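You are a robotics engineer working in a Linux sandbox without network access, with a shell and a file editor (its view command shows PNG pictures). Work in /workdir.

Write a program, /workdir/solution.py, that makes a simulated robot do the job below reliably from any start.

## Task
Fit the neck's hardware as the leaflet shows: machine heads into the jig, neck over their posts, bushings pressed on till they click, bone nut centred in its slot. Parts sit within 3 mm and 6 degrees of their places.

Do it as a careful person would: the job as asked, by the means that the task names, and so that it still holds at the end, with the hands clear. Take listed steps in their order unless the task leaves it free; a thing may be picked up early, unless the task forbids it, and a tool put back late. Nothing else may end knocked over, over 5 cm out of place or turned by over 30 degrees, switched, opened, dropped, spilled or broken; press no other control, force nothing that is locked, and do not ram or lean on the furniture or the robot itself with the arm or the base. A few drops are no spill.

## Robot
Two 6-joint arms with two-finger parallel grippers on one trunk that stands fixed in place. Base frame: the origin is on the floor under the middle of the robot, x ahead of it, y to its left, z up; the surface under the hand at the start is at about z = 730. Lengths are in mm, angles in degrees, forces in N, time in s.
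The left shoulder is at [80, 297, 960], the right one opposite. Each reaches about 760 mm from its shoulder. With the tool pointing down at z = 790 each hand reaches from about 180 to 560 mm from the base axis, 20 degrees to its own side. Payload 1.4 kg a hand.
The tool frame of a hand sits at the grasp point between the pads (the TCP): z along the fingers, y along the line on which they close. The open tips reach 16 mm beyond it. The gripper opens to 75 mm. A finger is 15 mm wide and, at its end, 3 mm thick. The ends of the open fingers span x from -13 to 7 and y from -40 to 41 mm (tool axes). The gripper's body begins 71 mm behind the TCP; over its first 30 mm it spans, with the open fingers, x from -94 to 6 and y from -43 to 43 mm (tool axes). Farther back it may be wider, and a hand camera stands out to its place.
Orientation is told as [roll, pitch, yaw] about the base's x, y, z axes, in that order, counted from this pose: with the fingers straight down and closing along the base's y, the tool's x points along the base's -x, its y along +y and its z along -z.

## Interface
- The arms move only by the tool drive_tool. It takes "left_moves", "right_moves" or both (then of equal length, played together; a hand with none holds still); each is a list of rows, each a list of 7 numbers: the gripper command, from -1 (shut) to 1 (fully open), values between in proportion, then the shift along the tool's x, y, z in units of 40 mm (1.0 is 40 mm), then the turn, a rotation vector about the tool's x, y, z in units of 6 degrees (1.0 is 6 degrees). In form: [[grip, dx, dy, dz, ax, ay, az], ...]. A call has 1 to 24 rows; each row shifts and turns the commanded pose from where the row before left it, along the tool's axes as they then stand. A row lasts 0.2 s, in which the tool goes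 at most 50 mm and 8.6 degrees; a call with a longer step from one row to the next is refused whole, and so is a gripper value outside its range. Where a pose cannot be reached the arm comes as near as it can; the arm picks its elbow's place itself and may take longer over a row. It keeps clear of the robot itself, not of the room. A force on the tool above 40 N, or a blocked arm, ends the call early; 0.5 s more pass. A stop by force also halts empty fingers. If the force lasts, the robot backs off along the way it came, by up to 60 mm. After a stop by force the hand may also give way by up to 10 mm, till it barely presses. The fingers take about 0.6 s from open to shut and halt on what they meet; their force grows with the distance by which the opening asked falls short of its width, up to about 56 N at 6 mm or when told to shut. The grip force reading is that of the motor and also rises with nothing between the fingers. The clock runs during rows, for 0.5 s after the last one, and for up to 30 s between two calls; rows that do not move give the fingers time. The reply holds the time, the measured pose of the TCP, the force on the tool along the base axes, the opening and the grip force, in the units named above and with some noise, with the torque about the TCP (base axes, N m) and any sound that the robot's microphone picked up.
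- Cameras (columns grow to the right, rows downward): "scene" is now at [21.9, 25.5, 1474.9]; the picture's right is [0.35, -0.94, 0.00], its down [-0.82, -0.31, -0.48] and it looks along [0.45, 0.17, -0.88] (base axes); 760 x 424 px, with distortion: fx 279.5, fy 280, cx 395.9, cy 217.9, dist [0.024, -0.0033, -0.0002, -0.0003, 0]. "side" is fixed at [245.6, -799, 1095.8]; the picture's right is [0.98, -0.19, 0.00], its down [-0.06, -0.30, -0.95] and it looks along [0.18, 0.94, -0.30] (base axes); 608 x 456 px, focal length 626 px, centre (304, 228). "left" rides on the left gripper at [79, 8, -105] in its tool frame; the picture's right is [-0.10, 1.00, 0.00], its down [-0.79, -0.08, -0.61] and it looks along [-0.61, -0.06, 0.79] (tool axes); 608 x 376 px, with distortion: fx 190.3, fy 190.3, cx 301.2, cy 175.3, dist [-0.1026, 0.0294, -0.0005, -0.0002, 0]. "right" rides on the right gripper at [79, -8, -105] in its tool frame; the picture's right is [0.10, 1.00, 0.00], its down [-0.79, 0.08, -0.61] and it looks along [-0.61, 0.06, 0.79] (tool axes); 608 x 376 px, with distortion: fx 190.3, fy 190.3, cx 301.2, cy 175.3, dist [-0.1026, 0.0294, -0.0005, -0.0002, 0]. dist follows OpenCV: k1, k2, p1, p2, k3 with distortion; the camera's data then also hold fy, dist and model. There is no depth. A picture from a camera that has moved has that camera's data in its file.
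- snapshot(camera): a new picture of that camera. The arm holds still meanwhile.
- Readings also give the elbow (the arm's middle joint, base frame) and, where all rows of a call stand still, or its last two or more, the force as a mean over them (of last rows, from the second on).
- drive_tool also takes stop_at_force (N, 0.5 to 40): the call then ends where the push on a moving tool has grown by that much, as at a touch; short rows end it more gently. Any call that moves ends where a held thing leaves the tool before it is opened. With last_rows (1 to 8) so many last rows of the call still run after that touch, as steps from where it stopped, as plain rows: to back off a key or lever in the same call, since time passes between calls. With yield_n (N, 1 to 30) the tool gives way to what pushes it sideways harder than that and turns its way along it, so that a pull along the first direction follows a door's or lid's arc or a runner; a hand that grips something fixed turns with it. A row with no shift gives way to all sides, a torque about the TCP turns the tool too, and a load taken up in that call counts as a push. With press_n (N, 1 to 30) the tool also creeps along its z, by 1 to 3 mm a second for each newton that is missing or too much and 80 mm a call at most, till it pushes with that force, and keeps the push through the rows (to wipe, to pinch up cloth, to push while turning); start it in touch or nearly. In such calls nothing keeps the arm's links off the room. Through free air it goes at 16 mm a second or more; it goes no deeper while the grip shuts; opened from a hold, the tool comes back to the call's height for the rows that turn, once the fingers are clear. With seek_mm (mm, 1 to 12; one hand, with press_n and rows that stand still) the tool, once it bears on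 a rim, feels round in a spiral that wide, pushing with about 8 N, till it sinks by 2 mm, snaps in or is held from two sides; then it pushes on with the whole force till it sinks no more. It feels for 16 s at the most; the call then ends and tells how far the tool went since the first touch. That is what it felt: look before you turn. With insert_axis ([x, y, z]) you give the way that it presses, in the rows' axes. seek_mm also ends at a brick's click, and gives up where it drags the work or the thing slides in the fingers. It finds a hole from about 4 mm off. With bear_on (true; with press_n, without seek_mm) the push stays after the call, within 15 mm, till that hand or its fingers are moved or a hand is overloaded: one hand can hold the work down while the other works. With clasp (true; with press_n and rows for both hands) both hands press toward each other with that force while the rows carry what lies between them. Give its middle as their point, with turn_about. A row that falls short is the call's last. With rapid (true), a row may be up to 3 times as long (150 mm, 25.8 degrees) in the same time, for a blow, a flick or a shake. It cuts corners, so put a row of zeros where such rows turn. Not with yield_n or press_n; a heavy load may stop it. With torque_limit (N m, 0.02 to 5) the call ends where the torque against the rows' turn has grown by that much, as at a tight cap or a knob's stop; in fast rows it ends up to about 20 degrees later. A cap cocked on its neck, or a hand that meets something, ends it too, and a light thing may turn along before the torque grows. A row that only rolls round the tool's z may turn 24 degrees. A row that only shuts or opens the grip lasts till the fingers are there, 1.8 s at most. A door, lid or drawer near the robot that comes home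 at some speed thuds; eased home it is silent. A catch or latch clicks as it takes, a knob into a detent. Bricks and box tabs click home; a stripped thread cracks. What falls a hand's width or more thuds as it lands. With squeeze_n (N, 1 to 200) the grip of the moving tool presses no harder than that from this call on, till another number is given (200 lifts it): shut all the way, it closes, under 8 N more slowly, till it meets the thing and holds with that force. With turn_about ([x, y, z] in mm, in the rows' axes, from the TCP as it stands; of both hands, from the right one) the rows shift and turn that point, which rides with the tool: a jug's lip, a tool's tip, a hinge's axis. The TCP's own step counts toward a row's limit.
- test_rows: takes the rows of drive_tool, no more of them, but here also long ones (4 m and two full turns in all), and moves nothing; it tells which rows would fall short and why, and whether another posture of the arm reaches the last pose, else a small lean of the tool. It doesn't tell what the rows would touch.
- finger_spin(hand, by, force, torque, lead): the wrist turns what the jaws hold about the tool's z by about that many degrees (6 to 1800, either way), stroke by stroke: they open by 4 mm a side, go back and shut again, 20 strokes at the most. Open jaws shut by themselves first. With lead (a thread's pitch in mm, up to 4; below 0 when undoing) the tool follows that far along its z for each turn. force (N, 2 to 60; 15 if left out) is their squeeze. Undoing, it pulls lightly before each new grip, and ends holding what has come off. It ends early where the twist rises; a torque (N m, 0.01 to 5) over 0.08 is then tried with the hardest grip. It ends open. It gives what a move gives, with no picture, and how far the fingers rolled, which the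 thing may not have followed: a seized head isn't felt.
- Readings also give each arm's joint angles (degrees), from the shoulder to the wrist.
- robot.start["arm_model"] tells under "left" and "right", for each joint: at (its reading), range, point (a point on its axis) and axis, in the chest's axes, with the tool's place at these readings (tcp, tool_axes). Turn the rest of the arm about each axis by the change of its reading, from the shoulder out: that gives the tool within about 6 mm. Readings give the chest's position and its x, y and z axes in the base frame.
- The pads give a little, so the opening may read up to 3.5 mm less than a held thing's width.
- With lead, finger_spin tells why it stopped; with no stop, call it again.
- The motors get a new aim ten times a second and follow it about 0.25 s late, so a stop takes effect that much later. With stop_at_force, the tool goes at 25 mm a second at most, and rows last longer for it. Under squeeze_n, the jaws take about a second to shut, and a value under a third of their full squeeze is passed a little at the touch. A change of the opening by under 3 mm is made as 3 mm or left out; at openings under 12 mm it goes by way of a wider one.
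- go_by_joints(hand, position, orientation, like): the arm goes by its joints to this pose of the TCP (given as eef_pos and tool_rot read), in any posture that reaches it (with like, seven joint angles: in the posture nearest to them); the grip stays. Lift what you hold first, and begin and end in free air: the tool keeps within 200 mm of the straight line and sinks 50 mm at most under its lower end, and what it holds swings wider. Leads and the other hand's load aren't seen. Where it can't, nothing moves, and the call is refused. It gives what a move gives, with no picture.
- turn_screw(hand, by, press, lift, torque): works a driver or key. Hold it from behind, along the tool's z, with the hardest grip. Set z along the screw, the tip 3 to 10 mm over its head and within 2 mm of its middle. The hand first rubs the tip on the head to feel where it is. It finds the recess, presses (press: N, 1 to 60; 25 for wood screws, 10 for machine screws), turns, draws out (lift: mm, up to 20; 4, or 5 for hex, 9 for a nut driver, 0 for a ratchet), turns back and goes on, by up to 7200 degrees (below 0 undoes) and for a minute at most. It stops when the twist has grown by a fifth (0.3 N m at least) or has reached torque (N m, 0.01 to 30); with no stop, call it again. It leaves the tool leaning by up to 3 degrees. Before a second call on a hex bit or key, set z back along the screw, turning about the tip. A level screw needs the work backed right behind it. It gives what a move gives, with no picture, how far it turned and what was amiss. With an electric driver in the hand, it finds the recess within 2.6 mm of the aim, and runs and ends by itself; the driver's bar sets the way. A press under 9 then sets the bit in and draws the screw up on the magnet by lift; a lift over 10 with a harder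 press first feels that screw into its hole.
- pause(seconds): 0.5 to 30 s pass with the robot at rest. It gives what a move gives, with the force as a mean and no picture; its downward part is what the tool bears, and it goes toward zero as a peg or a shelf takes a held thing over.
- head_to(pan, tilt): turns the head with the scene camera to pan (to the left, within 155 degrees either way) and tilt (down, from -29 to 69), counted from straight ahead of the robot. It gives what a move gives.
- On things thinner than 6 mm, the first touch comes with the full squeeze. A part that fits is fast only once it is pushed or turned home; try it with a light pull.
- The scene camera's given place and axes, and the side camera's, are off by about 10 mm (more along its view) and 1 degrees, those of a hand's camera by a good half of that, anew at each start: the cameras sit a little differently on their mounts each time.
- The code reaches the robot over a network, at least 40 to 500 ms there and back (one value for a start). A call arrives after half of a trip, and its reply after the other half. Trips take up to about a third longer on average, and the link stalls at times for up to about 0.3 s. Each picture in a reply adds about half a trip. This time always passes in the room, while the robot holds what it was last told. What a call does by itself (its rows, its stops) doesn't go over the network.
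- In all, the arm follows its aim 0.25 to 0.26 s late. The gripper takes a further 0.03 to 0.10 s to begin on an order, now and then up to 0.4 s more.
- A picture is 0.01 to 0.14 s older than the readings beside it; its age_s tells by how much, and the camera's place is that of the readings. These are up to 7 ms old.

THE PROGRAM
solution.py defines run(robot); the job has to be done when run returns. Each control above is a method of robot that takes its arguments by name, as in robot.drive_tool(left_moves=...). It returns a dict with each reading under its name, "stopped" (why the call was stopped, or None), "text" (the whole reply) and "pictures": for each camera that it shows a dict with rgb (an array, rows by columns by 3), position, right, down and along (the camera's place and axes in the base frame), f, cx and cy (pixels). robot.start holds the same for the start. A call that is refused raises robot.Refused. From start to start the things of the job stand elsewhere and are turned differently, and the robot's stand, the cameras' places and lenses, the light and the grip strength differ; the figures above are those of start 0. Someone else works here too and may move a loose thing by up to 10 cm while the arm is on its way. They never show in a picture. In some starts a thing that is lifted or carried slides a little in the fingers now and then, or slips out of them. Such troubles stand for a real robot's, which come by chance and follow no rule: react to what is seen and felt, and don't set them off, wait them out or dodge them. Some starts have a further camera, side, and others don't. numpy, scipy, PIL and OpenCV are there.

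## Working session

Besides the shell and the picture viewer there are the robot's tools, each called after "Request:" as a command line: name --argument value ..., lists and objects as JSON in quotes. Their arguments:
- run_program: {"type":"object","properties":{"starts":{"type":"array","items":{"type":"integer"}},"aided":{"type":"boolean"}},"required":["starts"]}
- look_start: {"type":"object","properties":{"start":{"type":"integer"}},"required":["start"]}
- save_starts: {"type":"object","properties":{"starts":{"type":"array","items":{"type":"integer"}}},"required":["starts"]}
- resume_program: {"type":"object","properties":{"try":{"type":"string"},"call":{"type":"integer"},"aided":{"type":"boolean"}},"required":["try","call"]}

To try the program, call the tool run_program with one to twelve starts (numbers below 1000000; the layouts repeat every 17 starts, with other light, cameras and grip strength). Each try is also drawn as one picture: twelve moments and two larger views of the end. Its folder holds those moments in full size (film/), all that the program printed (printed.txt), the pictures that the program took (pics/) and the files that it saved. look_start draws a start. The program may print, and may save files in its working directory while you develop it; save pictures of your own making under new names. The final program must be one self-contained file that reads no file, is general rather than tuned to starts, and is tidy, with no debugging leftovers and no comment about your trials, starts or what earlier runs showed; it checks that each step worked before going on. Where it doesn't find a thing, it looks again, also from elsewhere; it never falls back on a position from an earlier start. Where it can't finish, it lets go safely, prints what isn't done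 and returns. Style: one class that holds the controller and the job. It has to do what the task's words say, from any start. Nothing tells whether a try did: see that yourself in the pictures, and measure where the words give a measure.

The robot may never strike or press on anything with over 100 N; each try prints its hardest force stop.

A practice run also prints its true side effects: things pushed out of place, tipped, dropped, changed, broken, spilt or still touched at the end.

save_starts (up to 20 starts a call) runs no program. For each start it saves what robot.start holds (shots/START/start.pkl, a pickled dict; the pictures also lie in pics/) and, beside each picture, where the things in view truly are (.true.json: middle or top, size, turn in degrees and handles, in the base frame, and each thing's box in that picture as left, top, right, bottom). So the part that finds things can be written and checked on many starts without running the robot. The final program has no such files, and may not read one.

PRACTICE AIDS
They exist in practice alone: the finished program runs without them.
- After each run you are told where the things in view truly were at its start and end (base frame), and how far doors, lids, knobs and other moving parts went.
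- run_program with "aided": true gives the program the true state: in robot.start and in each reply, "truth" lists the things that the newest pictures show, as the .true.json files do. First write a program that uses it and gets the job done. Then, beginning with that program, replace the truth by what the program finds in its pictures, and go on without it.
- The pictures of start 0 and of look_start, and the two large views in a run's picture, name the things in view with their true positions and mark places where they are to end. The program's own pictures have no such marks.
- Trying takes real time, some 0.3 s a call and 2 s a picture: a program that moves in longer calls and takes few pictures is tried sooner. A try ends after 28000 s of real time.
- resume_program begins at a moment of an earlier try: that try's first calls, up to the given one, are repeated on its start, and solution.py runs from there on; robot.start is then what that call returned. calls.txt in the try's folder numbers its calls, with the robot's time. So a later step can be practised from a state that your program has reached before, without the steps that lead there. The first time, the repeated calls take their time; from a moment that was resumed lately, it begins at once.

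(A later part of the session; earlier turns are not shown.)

View /workdir/v/a.png

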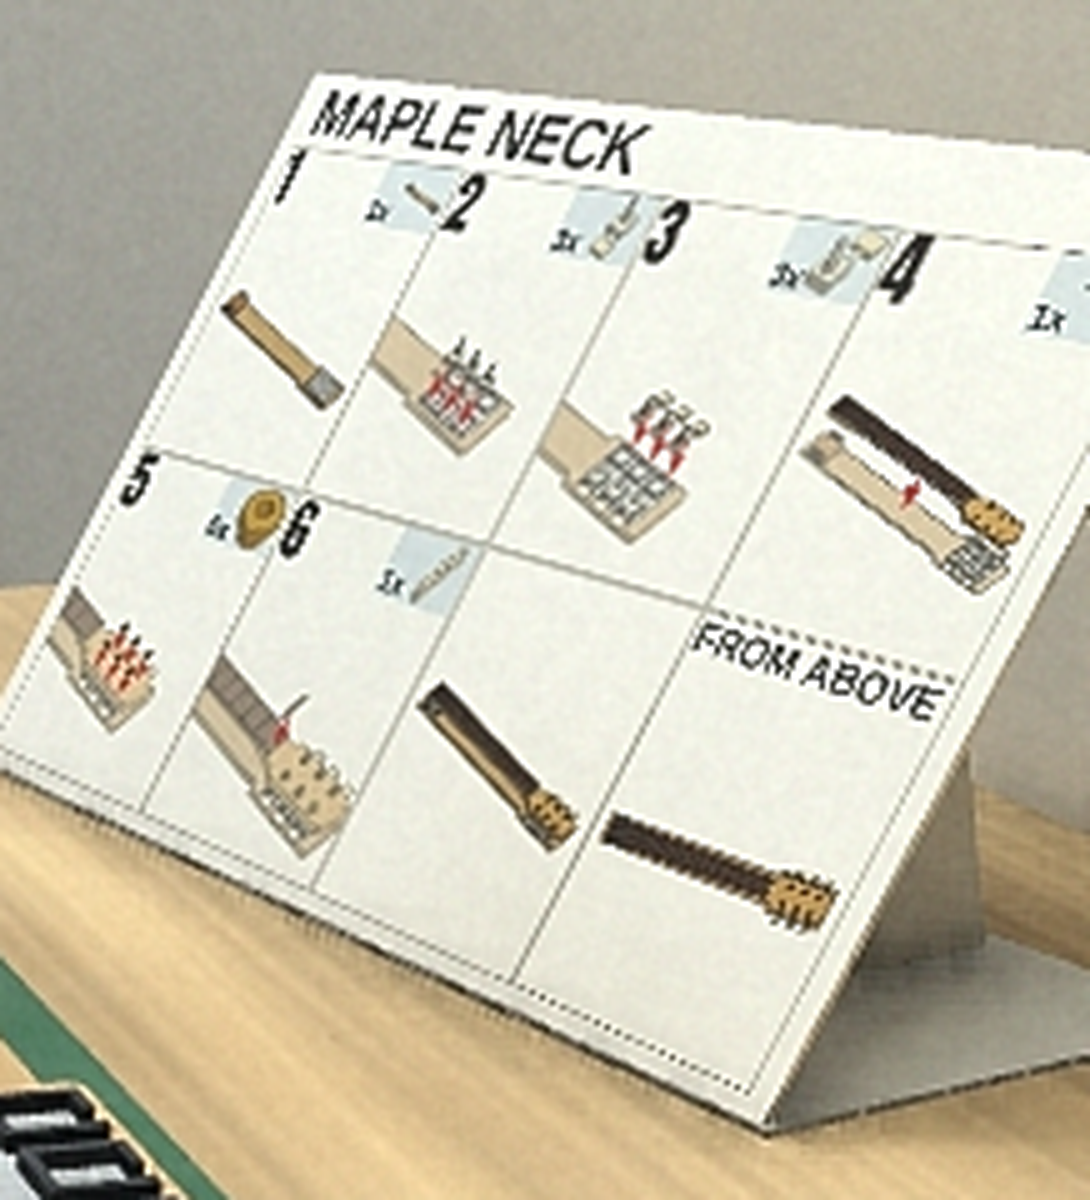

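View /workdir/v/b.png

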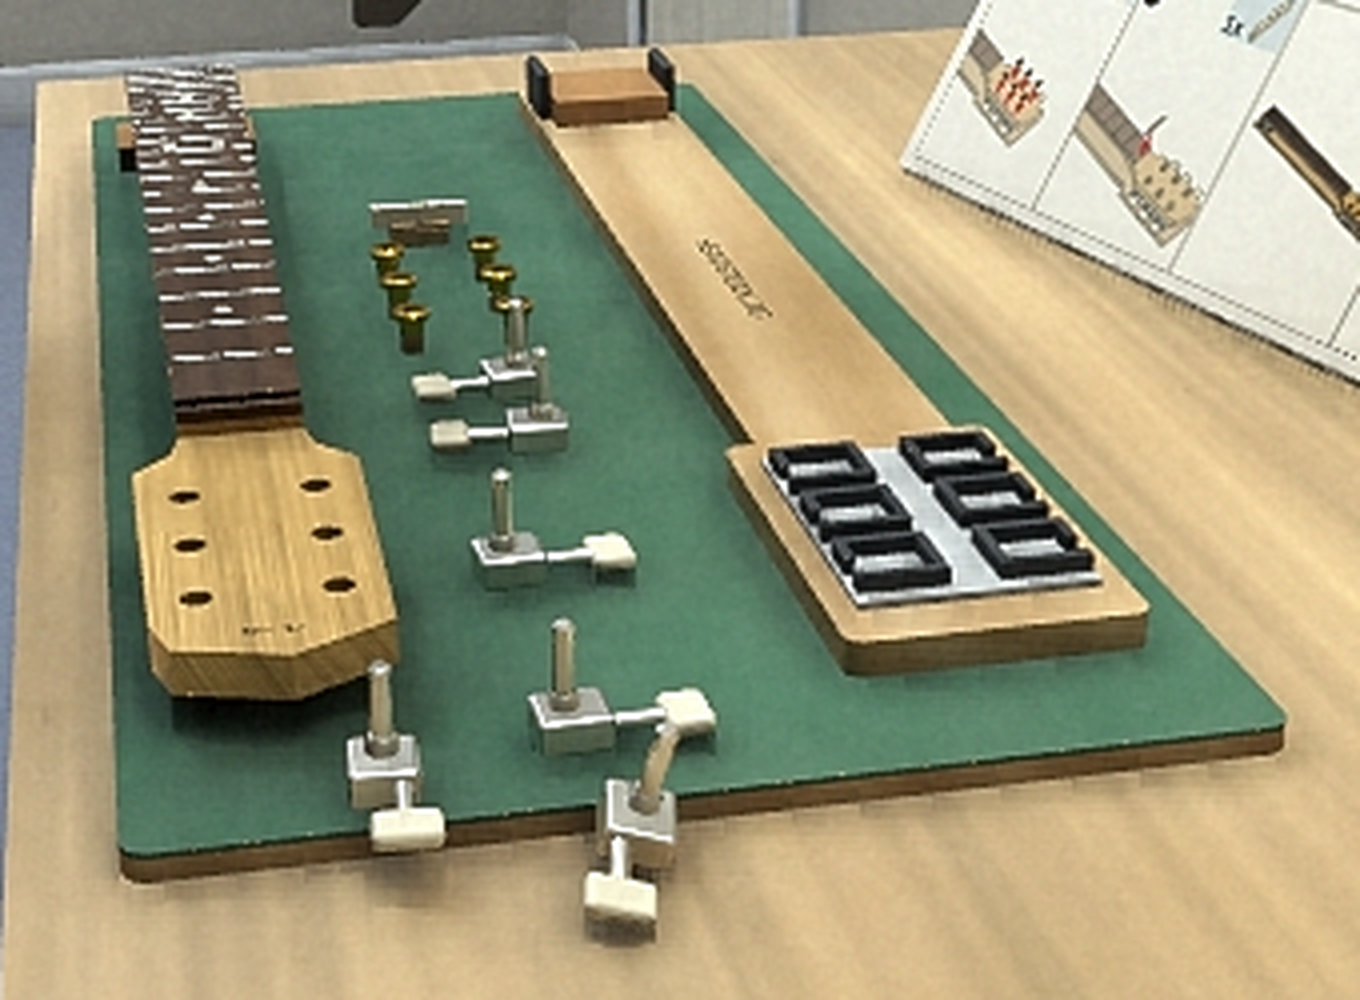

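```bash
cd /workdir; cat > base.py <<'E'
import numpy as np, pickle, time
from scipy.spatial.transform import Rotation as Rot
R0=np.diag([-1.,1.,-1.])
def rpy2R(r): return Rot.from_euler('xyz',r,degrees=True).as_matrix()@R0
def R2rpy(R): return Rot.from_matrix(R@R0).as_euler('xyz',degrees=True)
class B:
    def __init__(s,robot):
        s.r=robot; s.last=robot.start; s.log=[]
        s.cmd={h:s.pose(h) for h in('left','right')}
        s.grip={'left':1.,'right':1.}
    def pose(s,h): return np.array(s.last[h+'_eef_pos'],float),rpy2R(s.last[h+'_tool_rot'])
    def rows(s,h,p,R,step=35.,ang=7.,grip=None):
        p0,Rr=s.cmd[h]; p=np.array(p,float)
        rv=Rot.from_matrix(Rr.T@R).as_rotvec(degrees=True)
        n=int(max(1,np.ceil(np.linalg.norm(p-p0)/step),np.ceil(np.linalg.norm(rv)/ang)))
        out=[];Rc=Rr
        if grip is not None: s.grip[h]=grip
        for i in range(n):
            out.append([s.grip[h],*(Rc.T@(p-p0)/n/40),*(rv/n/6)])
            Rc=Rc@Rot.from_rotvec(rv/n,degrees=True).as_matrix()
        s.cmd[h]=(p,R)
        return [[float(x) for x in r] for r in out]
    def go(s,h,p,rpy,grip=None,step=35.,ang=7.,still=0,**kw):
        R=rpy2R(rpy) if np.shape(rpy)==(3,) else rpy
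        rows=s.rows(h,p,R,step,ang,grip)+[[s.grip[h],0,0,0,0,0,0]]*still
        while rows:
            s.last=s.r.drive_tool(**{h+'_moves':rows[:24]},**kw); rows=rows[24:]
        s.show(h)
        return s.last
    def show(s,h):
        L=s.last; p,R=s.pose(h)
        print(h,'t',L['time_s'],'cmd',s.cmd[h][0].round(1),R2rpy(s.cmd[h][1]).round(1),'err',(p-s.cmd[h][0]).round(1),Rot.from_matrix(R@s.cmd[h][1].T).as_rotvec(degrees=True).round(1),'F',L[h+'_contact_force'],'w',L[h+'_gripper_width'],L[h+'_grasp_force'],L['stopped'],list(L.get('pictures',{})))
    def snap(s,c,tag=''):
        r=s.r.snapshot(camera=c); s.log.append((tag,c,dict(s.last,pictures=None),r)); return r
    def save(s): pickle.dump(s.log,open('log.pkl','wb'))
E
cat > e1.py <<'E'
def run(robot):
    b=B(robot)
    print(robot.start.get('truth'))
    r=b.go('left',[350,330,950],[0,0,0]); print(r['text']); print(r.keys())
    r=b.snap('left'); print(r['text']); print(r.keys())
    b.go('right',[500,-100,900],[0,0,0]); b.snap('right')
    b.go('right',[510,-100,820],[0,0,0]); b.snap('right')
    b.go('right',[510,-100,800],[0,20,0]); b.snap('right');b.snap('side')
    b.go('right',[400,-170,810],[0,20,0]); b.snap('right')
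    b.go('right',[400,50,810],[0,20,0]); b.snap('right')
    b.go('right',[300,-80,820],[0,20,0]); b.snap('right')
    b.go('right',[350,-200,900],[0,0,0],grip=-1,still=3); b.snap('right');b.snap('side')
    b.go('left',[410,220,800],[0,20,0]); b.snap('left')
    b.go('left',[520,400,820],[0,20,0]); b.snap('left')
    b.go('left',[310,400,820],[0,20,0]); b.snap('left')
    b.go('left',[450,200,920],[0,0,0]); 
    b.go('left',[560,170,930],[0,-50,0]); b.snap('left')
    b.save()
E
cat base.py e1.py > solution.py
```

```text
(no output)
```

Request:
run_program --starts '[0]' --aided true

```text
start 0: the program ran to its end; ended at 27 s after 27 calls; force stops 0; side effects: none; picture: runs/003_start0/film.png
truly, at the start (base frame, mm): maple guitar neck middle [276.0, 147.0, 765.0], turned -90.0 degrees; treble machine head middle [370.0, 77.0, 757.0], turned -86.0 degrees; treble machine head middle [370.0, 26.0, 757.0], turned -95.0 degrees; treble machine head middle [302.0, -215.0, 757.0], turned -4.0 degrees; bass machine head middle [370.0, -80.0, 757.0], turned -86.0 degrees; bass machine head middle [363.0, -249.0, 750.0], turned 171.0 degrees; bass machine head middle [370.0, -187.0, 757.0], turned -88.0 degrees; bone string nut middle [373.0, 270.0, 752.0], turned -90.0 degrees; brass bushing middle [352.0, 212.0, 752.0], turned 90.0 degrees; brass bushing middle [352.0, 172.0, 752.0], turned 90.0 degrees; brass bushing middle [352.0, 132.0, 752.0], turned 90.0 degrees; brass bushing middle [394.0, 212.0, 752.0], turned 90.0 degrees; brass bushing middle [394.0, 172.0, 752.0], turned 90.0 degrees; brass bushing middle [394.0, 132.0, 752.0], turned 90.0 degrees; green job board middle [394.0, 150.0, 741.0], turned -90.0 degrees;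 headstock jig middle [490.0, 156.0, 758.0], turned -90.0 degrees
truly, at the end (base frame, mm): maple guitar neck middle [261.0, 72.0, 761.0], turned -93.0 degrees; treble machine head middle [370.0, 77.0, 757.0], turned -86.0 degrees; treble machine head middle [370.0, 26.0, 757.0], turned -95.0 degrees; treble machine head middle [302.0, -215.0, 757.0], turned -4.0 degrees; bass machine head middle [370.0, -80.0, 757.0], turned -86.0 degrees; bass machine head middle [363.0, -249.0, 750.0], turned 171.0 degrees; bass machine head middle [370.0, -187.0, 757.0], turned -88.0 degrees; bone string nut middle [373.0, 270.0, 752.0], turned -90.0 degrees; brass bushing middle [352.0, 212.0, 752.0], turned 90.0 degrees; brass bushing middle [352.0, 172.0, 752.0], turned 90.0 degrees; brass bushing middle [352.0, 132.0, 752.0], turned 90.0 degrees; brass bushing middle [394.0, 212.0, 752.0], turned 90.0 degrees; brass bushing middle [394.0, 172.0, 752.0], turned 90.0 degrees; brass bushing middle [394.0, 132.0, 752.0], turned 90.0 degrees; headstock jig middle [490.0, 155.0, 758.0], turned -90.0 degrees; green job board middle [394.0, 150.0, 741.0], turned -90.0 degrees
t_force: [0.0, 0.3, 0.2]
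right_wrist_torque: [0.01, -0.02, 0.02]
right_gripper_width: 75.0
right_grasp_force: 0.0
right_joint angles: [32.6, 18.0, 0.0, 89.0, 72.8, 89.0, 31.8]
right_elbow: [145.9, -245.0, 1210.9]
left joints allow a turn about the tool's z of: [120.0, -130.0]
chest position: [0.0, 0.0, 960.1]
chest axes: [[1.0, 0.0, 0.0], [0.0, 1.0, 0.0], [0.0, 0.0, 1.0]]
head pan, tilt: [20.6, 61.2]
dict_keys(['stopped', 'text', 'time_s', 'left_eef_pos', 'left_tool_rot', 'left_contact_force', 'left_wrist_torque', 'left_gripper_width', 'left_grasp_force', 'left_joint angles', 'left_elbow', 'right_eef_pos', 'right_tool_rot', 'right_contact_force', 'right_wrist_torque', 'right_gripper_width', 'right_grasp_force', 'right_joint angles', 'right_elbow', "left joints allow a turn about the tool's z of", 'chest position', 'chest axes', 'head pan, tilt', 'truth', 'pictures'])
taken
dict_keys(['stopped', 'text', 'taken', 'truth', 'pictures'])
right t 3.6 cmd [ 500. -100.  900.] [0. 0. 0.] err [-30.4   4.2   9.9] [ 1.3 -1.3 -0.4] F [-4.4, -1.6, -1.4] w 75.0 0.1 None []
right t 5.2 cmd [ 510. -100.  820.] [0. 0. 0.] err [-35.7   4.1  24.7] [ 0.9 -0.4 -0.1] F [-0.2, 0.5, 1.0] w 75.0 0.0 None []
right t 6.5 cmd [ 510. -100.  800.] [ 0. 20.  0.] err [-13.7   6.   25.2] [  1.2 -19.2  -0.5] F [-4.7, -2.1, -0.1] w 75.0 0.1 None []
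right t 8.5 cmd [ 400. -170.  810.] [ 0. 20.  0.] err [-40.4  -3.4  -7.6] [ -1.7 -10.7  -0.3] F [1.5, 1.7, -1.2] w 75.0 0.1 None []
right t 10.8 cmd [400.  50. 810.] [ 0. 20.  0.] err [-22.9   1.2   1.6] [  2.  -16.4   1. ] F [-3.3, -2.2, -0.1] w 75.0 0.0 None []
right t 12.7 cmd [300. -80. 820.] [ 0. 20.  0.] err [-33.8   6.  -29.5] [  0.3 -12.7  -1.1] F [0.8, 2.5, 1.9] w 75.0 0.0 None []
right t 15.3 cmd [ 350. -200.  900.] [0. 0. 0.] err [-48.3   4.7 -18.4] [  1.3 -13.8  -0.3] F [1.2, 0.3, -0.4] w 0.0 43.2 None []
left t 17.7 cmd [410. 220. 800.] [ 0. 20.  0.] err [ 3.1  4.5 -1.8] [ 0.2 -2.  -1.2] F [-3.6, 0.1, -0.2] w 75.0 0.0 None []
left t 19.2 cmd [520. 400. 820.] [ 0. 20.  0.] err [ -56.  -110.3  -13.9] [-0.2 -3.7  1.3] F [-3.9, 0.0, -0.7] w 75.0 0.0 None []
left t 21.4 cmd [310. 400. 820.] [ 0. 20.  0.] err [ -74.8 -107.5  -11.2] [-0.2  2.7  0.6] F [1.3, 0.8, 0.0] w 75.0 0.0 None []
left t 24.0 cmd [450. 200. 920.] [0. 0. 0.] err [ -64.8 -109.9   -9.1] [-2.  -1.7 -1. ] F [-1.9, 1.0, -0.7] w 75.0 0.1 None []
left t 26.2 cmd [560. 170. 930.] [  0. -50.   0.] err [ -74.6 -105.1  -29.8] [ 0.5  3.9 -0.2] F [2.8, -2.2, -0.2] w 75.0 0.0 None []
```

```bash
cd /workdir; ls runs/003_start0 runs/003_start0/*/; cat runs/003_start0/calls.txt | cut -c1-260; head -c 3500 runs/003_start0/printed.txt | tail -c 1500
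```

```text
runs/003_start0:
calls.txt
film
film.png
log.pkl
pics
printed.txt
solution.py

runs/003_start0/film/:
00_0s.png
01_0s.png
02_5s.png
03_5s.png
04_11s.png
05_11s.png
06_18s.png
07_18s.png
08_24s.png
09_24s.png
10_27s.png
11_27s.png

runs/003_start0/pics/:
000_left.json
000_left.png
000_right.json
000_right.png
000_scene.json
000_scene.png
000_side.json
000_side.png
002_left.json
002_left.png
004_right.json
004_right.png
007_right.json
007_right.png
009_right.json
009_right.png
010_side.json
010_side.png
012_right.json
012_right.png
015_right.json
015_right.png
017_right.json
017_right.png
019_right.json
019_right.png
020_side.json
020_side.png
023_left.json
023_left.png
025_left.json
025_left.png
027_left.json
027_left.png
031_left.json
031_left.png
1 1.5 s drive_tool
2 1.7 s snapshot
3 3.6 s drive_tool
4 3.8 s snapshot
5 5.2 s drive_tool
6 5.3 s snapshot
7 6.5 s drive_tool
8 6.7 s snapshot
9 6.9 s snapshot
10 8.5 s drive_tool
11 8.6 s snapshot
12 10.8 s drive_tool
13 11.0 s snapshot
14 12.7 s drive_tool
15 12.9 s snapshot
16 15.3 s drive_tool
17 15.5 s snapshot
18 15.7 s snapshot
19 17.7 s drive_tool
20 17.9 s snapshot
21 19.2 s drive_tool
22 19.4 s snapshot
23 21.4 s drive_tool
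24 21.6 s snapshot
25 24.0 s drive_tool
26 26.2 s drive_tool
27 26.4 s snapshot
0, 'foot_top_z': [747.0, 757.0]}, {'name': 'green job board', 'centre': [394.0, 150.0, 741.0], 'size': [740.0, 330.0, 23.0], 'yaw': -90.0, 'tilt': 0, 'foot_top_z': [730.0, 753.0]}, {'name': 'headstock jig', 'centre': [490.0, 156.0, 758.0], 'size': [647.0, 96.0, 38.0], 'yaw': -90.0, 'tilt': 0, 'foot_top_z': [739.0, 777.0]}]
left t 1.5 cmd [350. 330. 950.] [0. 0. 0.] err [ 0.6 -0.9  2.2] [0.8 0.3 1.3] F [0.9, 0.1, 0.7] w 75.0 0.2 None []
time_s: 1.5
left_eef_pos: [350.6, 329.1, 952.2]
left_tool_rot: [0.8, 0.3, 1.3]
left_contact_force: [0.9, 0.1, 0.7]
left_wrist_torque: [-0.07, 0.01, 0.06]
left_gripper_width: 75.0
left_grasp_force: 0.2
left_joint angles: [-4.8, 14.4, 0.0, 94.6, 71.2, 90.8, -3.5]
left_elbow: [145.0, 307.1, 1216.0]
right_eef_pos: [312.8, -107.3, 956.8]
right_tool_rot: [0.9, 0.4, 0.8]
right_contact_force: [0.0, 0.3, 0.2]
right_wrist_torque: [0.01, -0.02, 0.02]
right_gripper_width: 75.0
right_grasp_force: 0.0
right_joint angles: [32.6, 18.0, 0.0, 89.0, 72.8, 89.0, 31.8]
right_elbow: [145.9, -245.0, 1210.9]
left joints allow a turn about the tool's z of: [120.0, -130.0]
chest position: [0.0, 0.0, 960.1]
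chest axes: [[1.0, 0.0, 0.0], [0.0, 1.0, 0.0], [0.0, 0.0, 1.0]]
head pan, tilt: [20.6, 61.2]
dict_keys(['stopped', 'text', 'time_s', 'left_eef_pos', 'left_tool_rot', 'left_contact_force', 'left_wrist_torque', 'left_gripper_width', 'left_grasp_force', 'left_joint angles', 'left_elbow', 'right_eef_pos', 'right_tool_rot', 'right_contact_force', 'right_wrist_torque', 'rig
```

View /workdir/runs/003_start0/film.png

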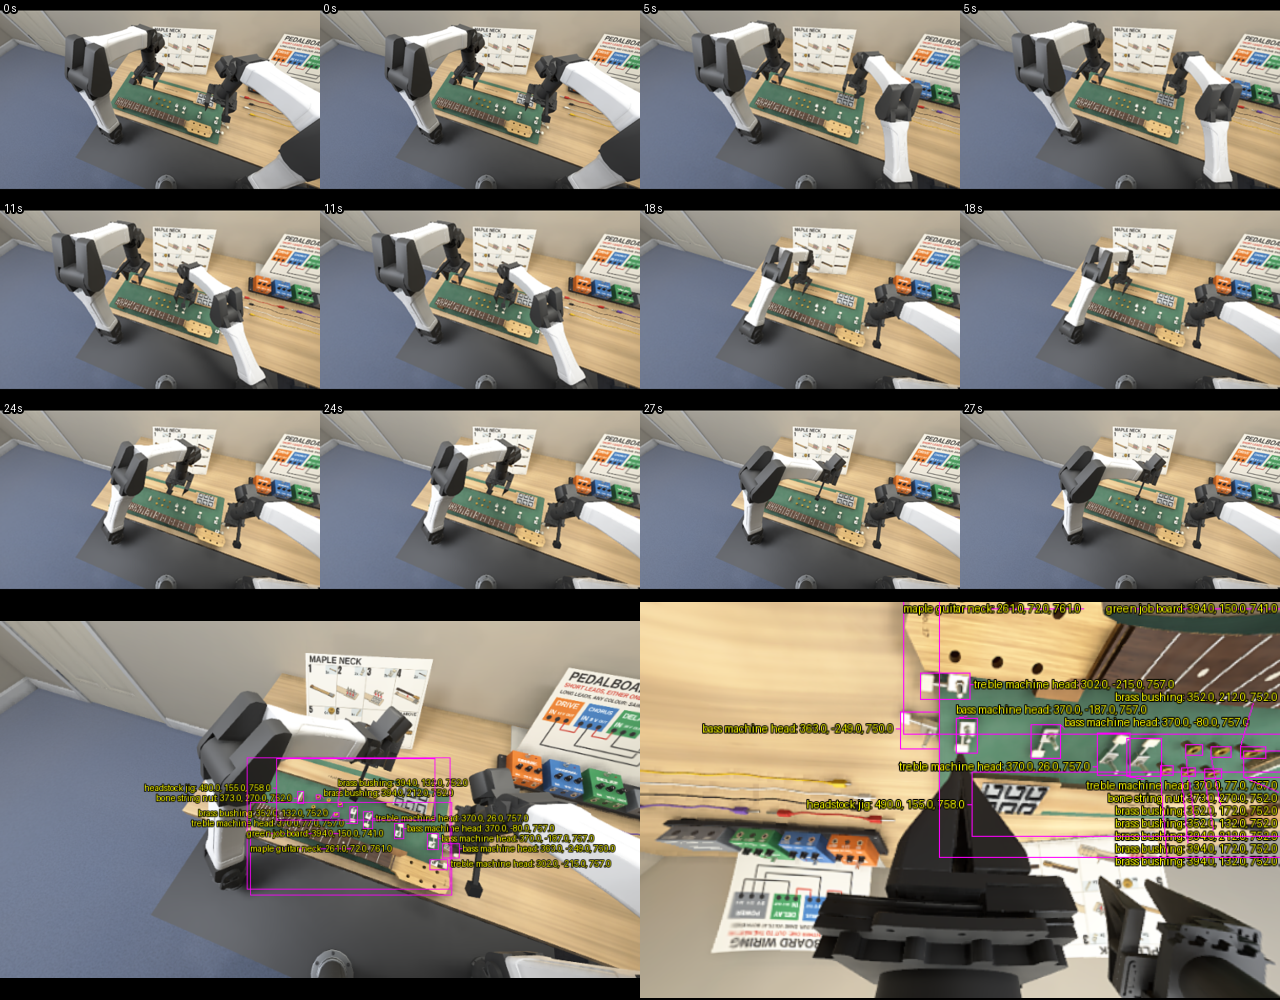

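```bash
cd /workdir; cat > mont.py <<'E'
import sys
from PIL import Image, ImageDraw
def mont(files,out,cols=2,scale=1.0,crop=None):
    ims=[]
    for f in files:
        im=Image.open(f).convert('RGB')
        if crop: im=im.crop(crop)
        im=im.resize((int(im.width*scale),int(im.height*scale)),Image.LANCZOS)
        ImageDraw.Draw(im).text((3,3),f.split('/')[-1],fill=(255,0,0))
        ims.append(im)
    w=max(i.width for i in ims);h=max(i.height for i in ims)
    M=Image.new('RGB',(w*cols,h*((len(ims)+cols-1)//cols)))
    for k,i in enumerate(ims): M.paste(i,(k%cols*w,k//cols*h))
    M.save(out)
if __name__=='__main__':
    a=sys.argv
    crop=None if a[4]=='-' else tuple(map(int,a[4].split(',')))
    mont(a[5:],a[1],int(a[2]),float(a[3]),crop)
E
P=runs/003_start0/pics; python3 mont.py v/a.png 2 1.3 - $P/007_right.png $P/009_right.png $P/012_right.png $P/015_right.png $P/017_right.png $P/023_left.png;  python3 mont.py v/b.png 2 1.3 - $P/010_side.png $P/020_side.png $P/031_left.png $P/025_left.png
```

```text
(no output)
```

View /workdir/v/a.png

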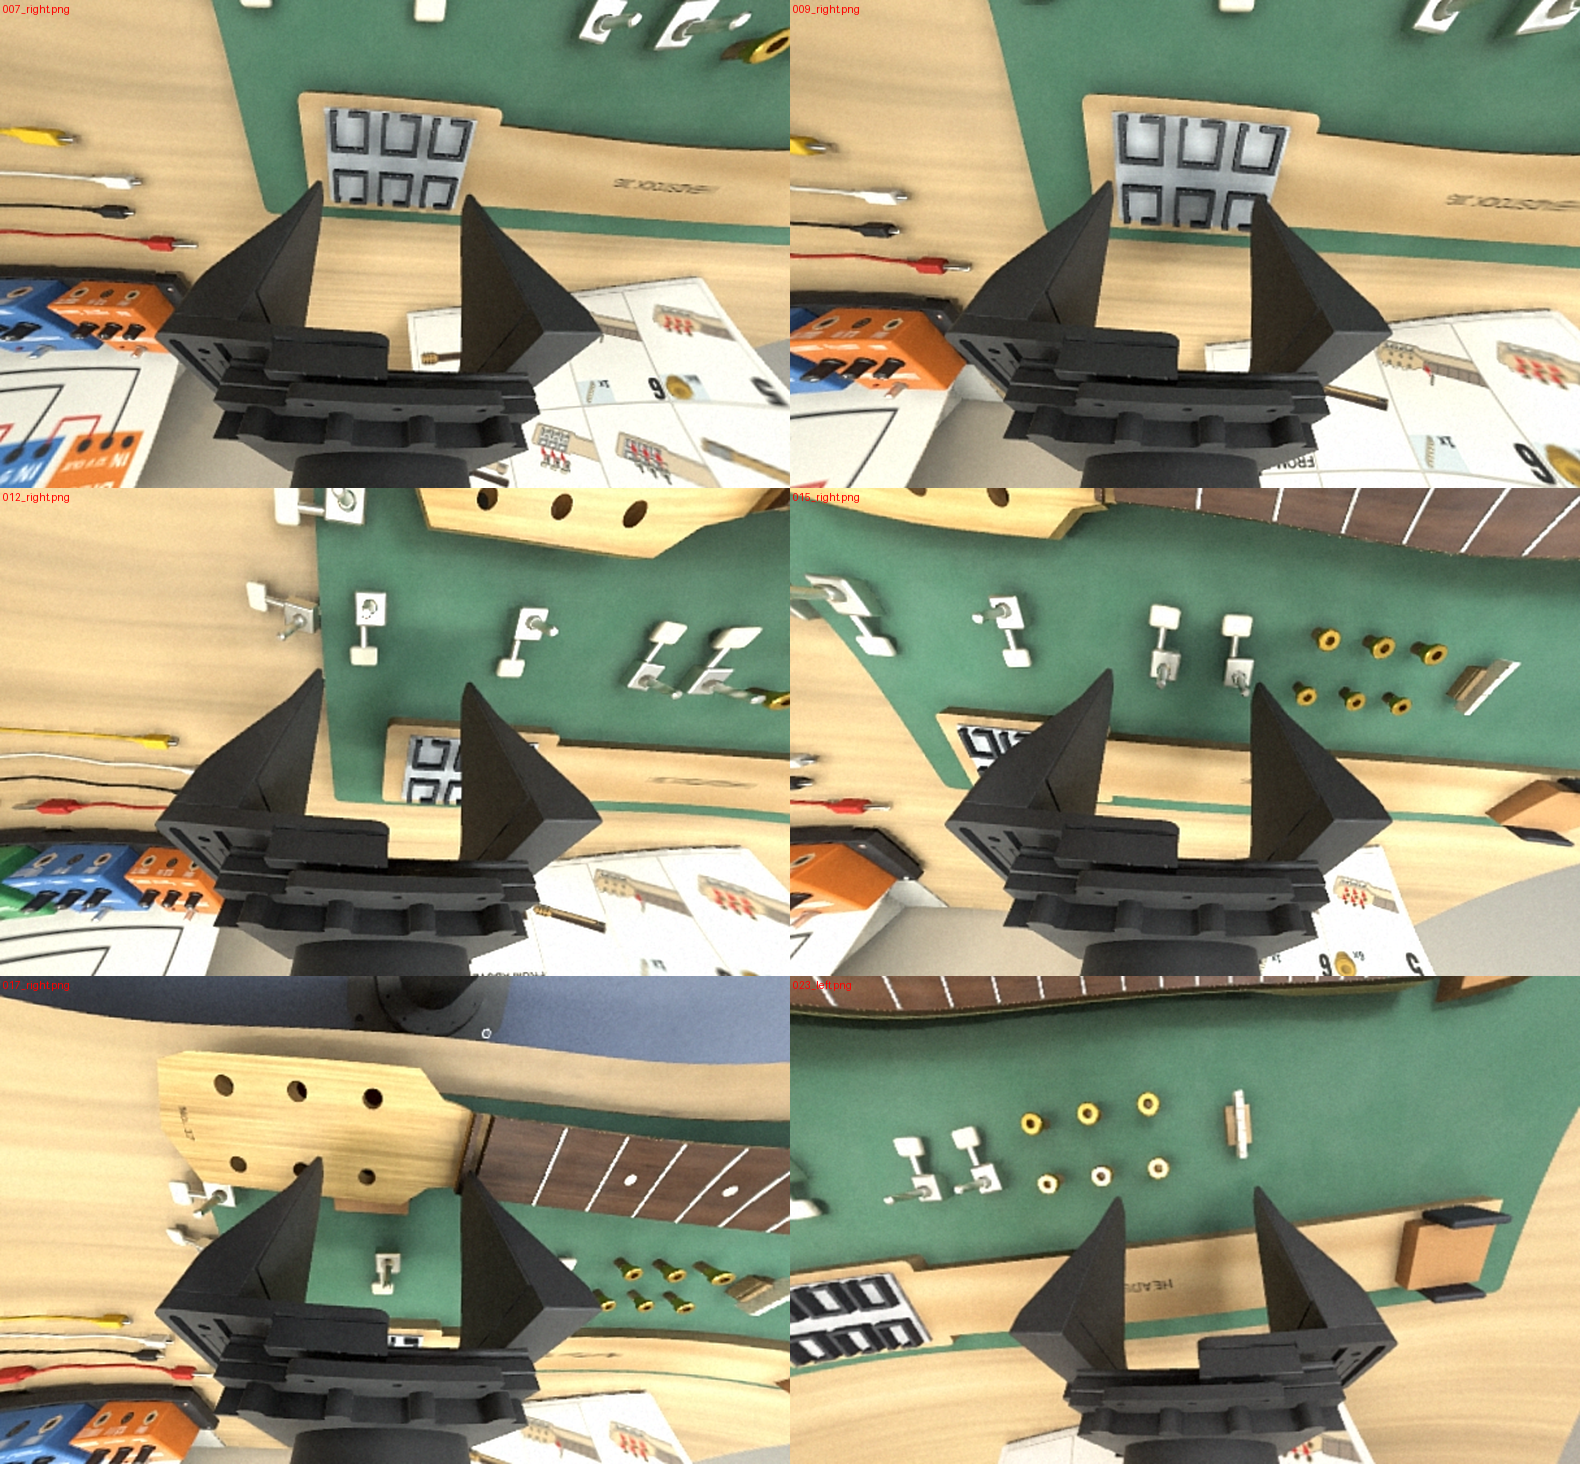

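View /workdir/v/b.png

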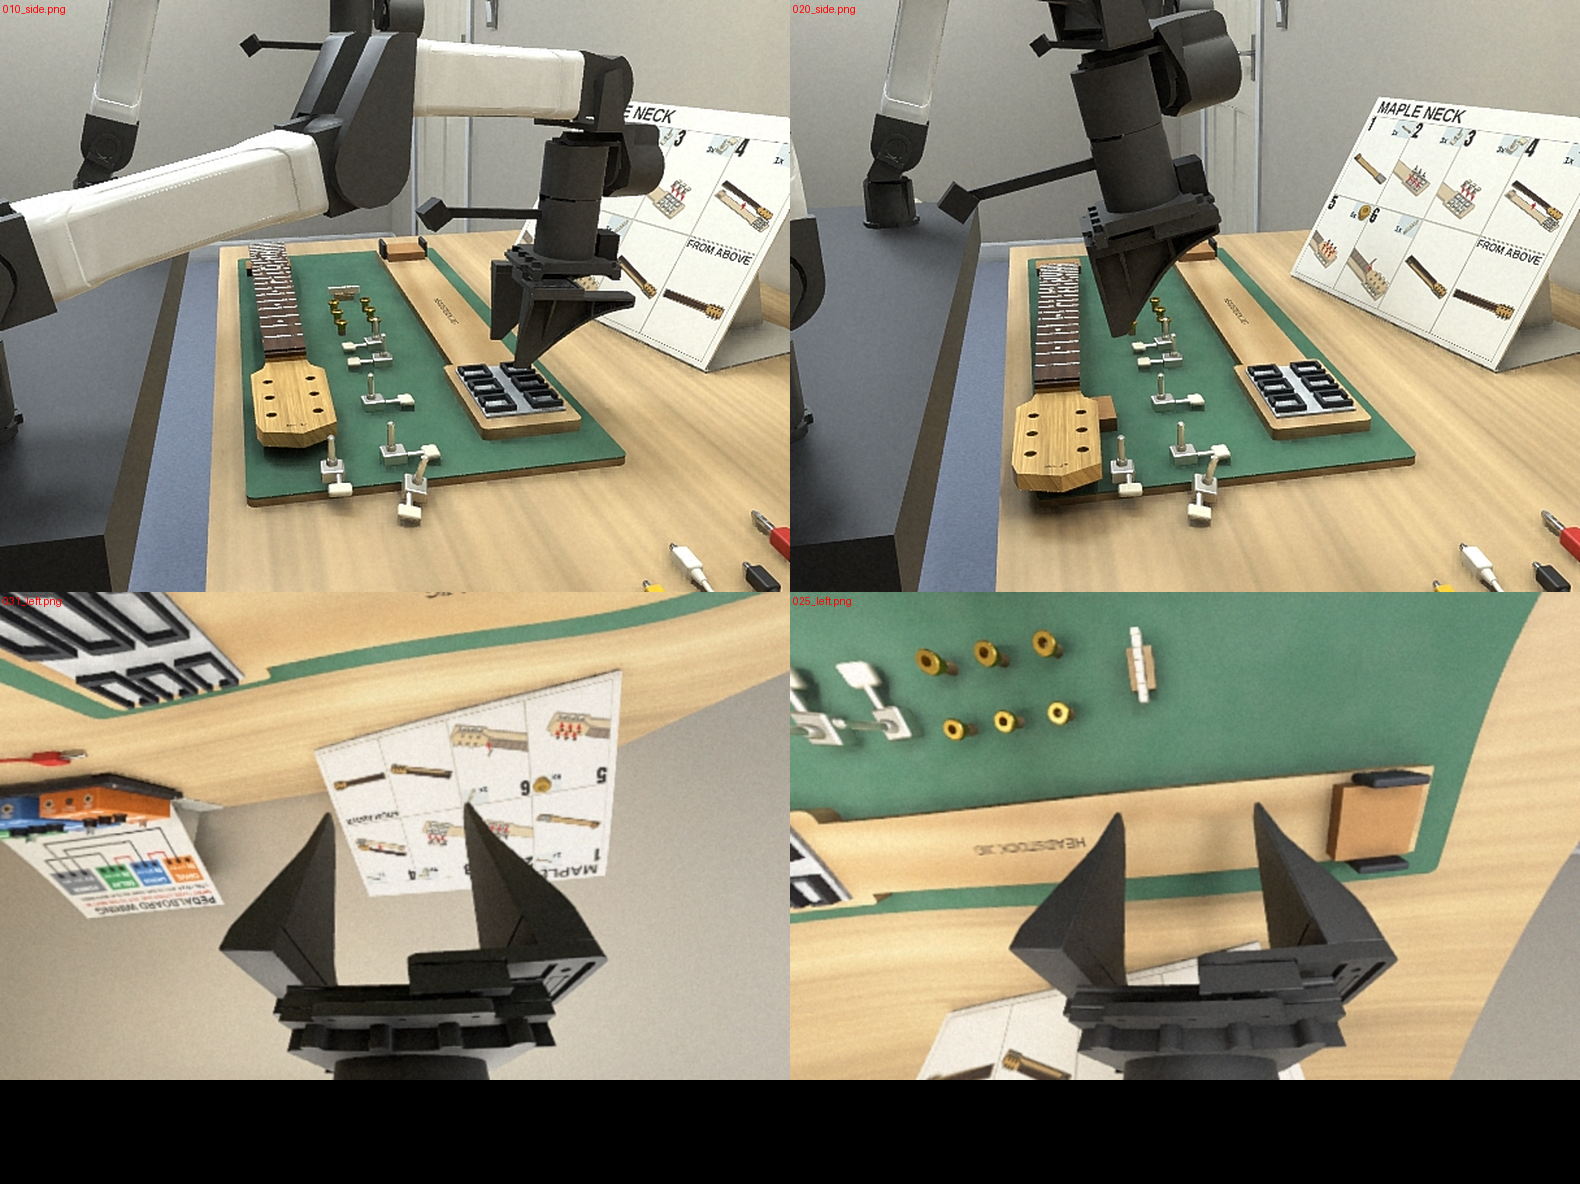

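```bash
cd /workdir; cat > kin.py <<'E'
import numpy as np
from scipy.spatial.transform import Rotation as Rot
R0=np.diag([-1.,1.,-1.])
def rpy2R(r): return Rot.from_euler('xyz',r,degrees=True).as_matrix()@R0
def R2rpy(R): return Rot.from_matrix(R@R0).as_euler('xyz',degrees=True)
def rotm(v):
    a=np.linalg.norm(v)
    if a<1e-12: return np.eye(3)
    x,y,z=v/a; K=np.array([[0,-z,y],[z,0,-x],[-y,x,0]])
    return np.eye(3)+np.sin(a)*K+(1-np.cos(a))*K@K
def rvec(R): return Rot.from_matrix(R).as_rotvec()
class Kin:
    def __init__(s,start,h):
        m=start['arm_model'][h]; J=[0,1,3,4,5,6]
        s.at=np.radians(np.array(m['at'])[J]); s.rng=np.radians(np.array(m['range'])[J])
        s.pt=np.array(m['point'])[J]+start['chest position']; s.ax=np.array(m['axis'])[J]; s.ax/=np.linalg.norm(s.ax,axis=1)[:,None]
        s.p=np.array(m['tcp'])+start['chest position']; s.R=Rot.from_matrix(np.array(m['tool_axes']).T).as_matrix()
    def fk(s,q,jac=False):
        R=np.eye(3);t=np.zeros(3);A=[];P=[]
        for i in range(6):
            A.append(R@s.ax[i]);P.append(R@s.pt[i]+t)
            Q=rotm(s.ax[i]*(q[i]-s.at[i])); t=t+R@(s.pt[i]-Q@s.pt[i]); R=R@Q
        p=R@s.p+t
        if not jac: return p,R@s.R
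        A=np.array(A);P=np.array(P)
        return p,R@s.R,np.vstack([np.cross(A,p-P).T,A.T])
    def ik(s,p,R,q=None):
        q=s.at.copy() if q is None else q.copy(); W=np.array([1,1,1,200,200,200.])
        for i in range(60):
            a,B,J=s.fk(q,True); e=np.r_[p-a,rvec(R@B.T)]*W
            if np.abs(e).max()<1e-3: break
            J=J*W[:,None]; d=np.linalg.solve(J.T@J+np.eye(6)*(1+np.linalg.norm(e)*20),J.T@e)
            q=np.clip(q+d,s.rng[:,0],s.rng[:,1])
        return q,np.linalg.norm(e)
E
cat > t1.py <<'E'
from kin import *
import pickle
np.set_printoptions(suppress=True,linewidth=200,precision=1)
st=pickle.load(open('shots/0/start.pkl','rb')); K={h:Kin(st,h) for h in('left','right')}
for tag,c,L,r in pickle.load(open('runs/003_start0/log.pkl','rb')):
    if c not in K: continue
    q=np.radians(np.array(L[c+'_joint angles'])[[0,1,3,4,5,6]]); p,R=K[c].fk(q)
    print(c,np.degrees(q),p-L[c+'_eef_pos'],np.degrees(rvec(R@rpy2R(L[c+'_tool_rot']).T)), L['text'].split('\n')[0][:100], [l for l in L['text'].split('\n') if 'reach' in l or 'short' in l])
print(r['truth'][:2])
E
python3 t1.py
cat > e2.py <<'E'
def run(robot):
    b=B(robot); rec=[]
    def go(p,rpy,**k):
        r=b.go('right',p,rpy,**k); rec.append((b.cmd['right'],r))
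    c=np.array([420,-150,860.])
    go(c,[0,-15,0])
    for i in range(3): go(c,[0,-15,0])
    r=robot.pause(seconds=5); b.last=r; b.show('right')
    for ax in range(3):
        for d in [1,2,3,4,6,8,10,9,8,7,6,4,2,0,-2,-4,0]:
            e=np.zeros(3);e[ax]=d; go(c+e,[0,-15,0])
    for ax in range(3):
        for d in [1,2,3,4,3,2,1,0,-1,-2,0]:
            e=np.zeros(3);e[ax]=d; go(c,np.array([0,-15,0])+e)
    rs=np.random.RandomState(0)
    for i in range(40):
        go(c+rs.uniform(-1,1,3)*[60,80,25],np.array([0,-20,0])+rs.uniform(-1,1,3)*[8,10,30],still=i%3)
    go(c,[0,-15,0])
    pickle.dump(rec,open('rec.pkl','wb'))
E
cat base.py e2.py > solution.py
```

```text
left [-4.8 14.4 94.6 71.2 90.8 -3.5] [0.1 0.3 0.5] [-0.  -0.1  0. ] time_s: 1.5 []
right [24.  57.6 34.9 85.8 89.3 24.4] [ 0.   0.3 -0.2] [0. 0. 0.] time_s: 3.6 ['right hand out of reach, approached as far as the arm can: row 6 (row 6: joint 4 at its end (1 is at the shoulder); short by 34.0 mm and 0.0 degrees)']
right [23.8 59.  47.1 73.1 89.4 23.9] [0.  0.  0.5] [-0.  -0.1  0. ] time_s: 5.2 []
right [22.7 73.4 23.8 83.1 88.5 23. ] [-0.1 -0.2 -0.4] [-0.   0.1  0. ] time_s: 6.5 ['right hand out of reach, approached as far as the arm can: row 2 (row 2: joint 4 at its end (1 is at the shoulder); short by 7.0 mm and 7.0 degrees)']
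right [19.4 39.6 95.4 54.3 88.4 19.9] [-0.2 -0.3  0.3] [ 0.  -0.  -0.1] time_s: 8.5 []
right [43.1 65.  43.9 72.6 86.3 41.7] [-0.2  0.1  0.4] [-0. -0.  0.] time_s: 10.8 []
right [ 39.5  32.5 110.2  42.5  85.   40.3] [ 0.4 -0.1  0.5] [ 0.  -0.1  0. ] time_s: 12.7 []
right [ 22.3  -1.1 127.8  39.9  94.   22.1] [ 0.2 -0.2  0.2] [ 0.  -0.1  0.1] time_s: 15.3 []
left [ 9.9 56.7 68.3 72.8 87.5  8.4] [ 0.2 -0.   0.4] [ 0. -0.  0.] time_s: 17.7 []
left [ 0.9 67.6 44.3 84.3 89.1  2. ] [ 0.5 -0.2  0.4] [-0.  -0.1 -0. ] time_s: 19.2 ['left hand out of reach, approached as far as the arm can: row 3 (row 3: joint 4 at its end (1 is at the shoulder); short by 7.0 mm and 0.0 degrees)']
left [  1.2  26.  124.5  52.2  89.2   1.6] [0.1 0.3 0.2] [0.1 0.  0. ] time_s: 21.4 []
left [ 35.1  24.5 101.7  13.5 114.7  25.6] [-0.1  0.1  0.6] [-0.  -0.   0.1] time_s: 26.2 []
[{'name': 'maple guitar neck', 'centre': [261.0, 72.0, 761.0], 'size': [636.0, 74.0, 25.0], 'yaw': -93.0, 'tilt': 2, 'foot_top_z': [739.0, 783.0]}, {'name': 'treble machine head', 'centre': [370.0, 77.0, 757.0], 'size': [24.0, 50.0, 37.0], 'yaw': -86.0, 'tilt': 0, 'foot_top_z': [739.0, 776.0]}]
```

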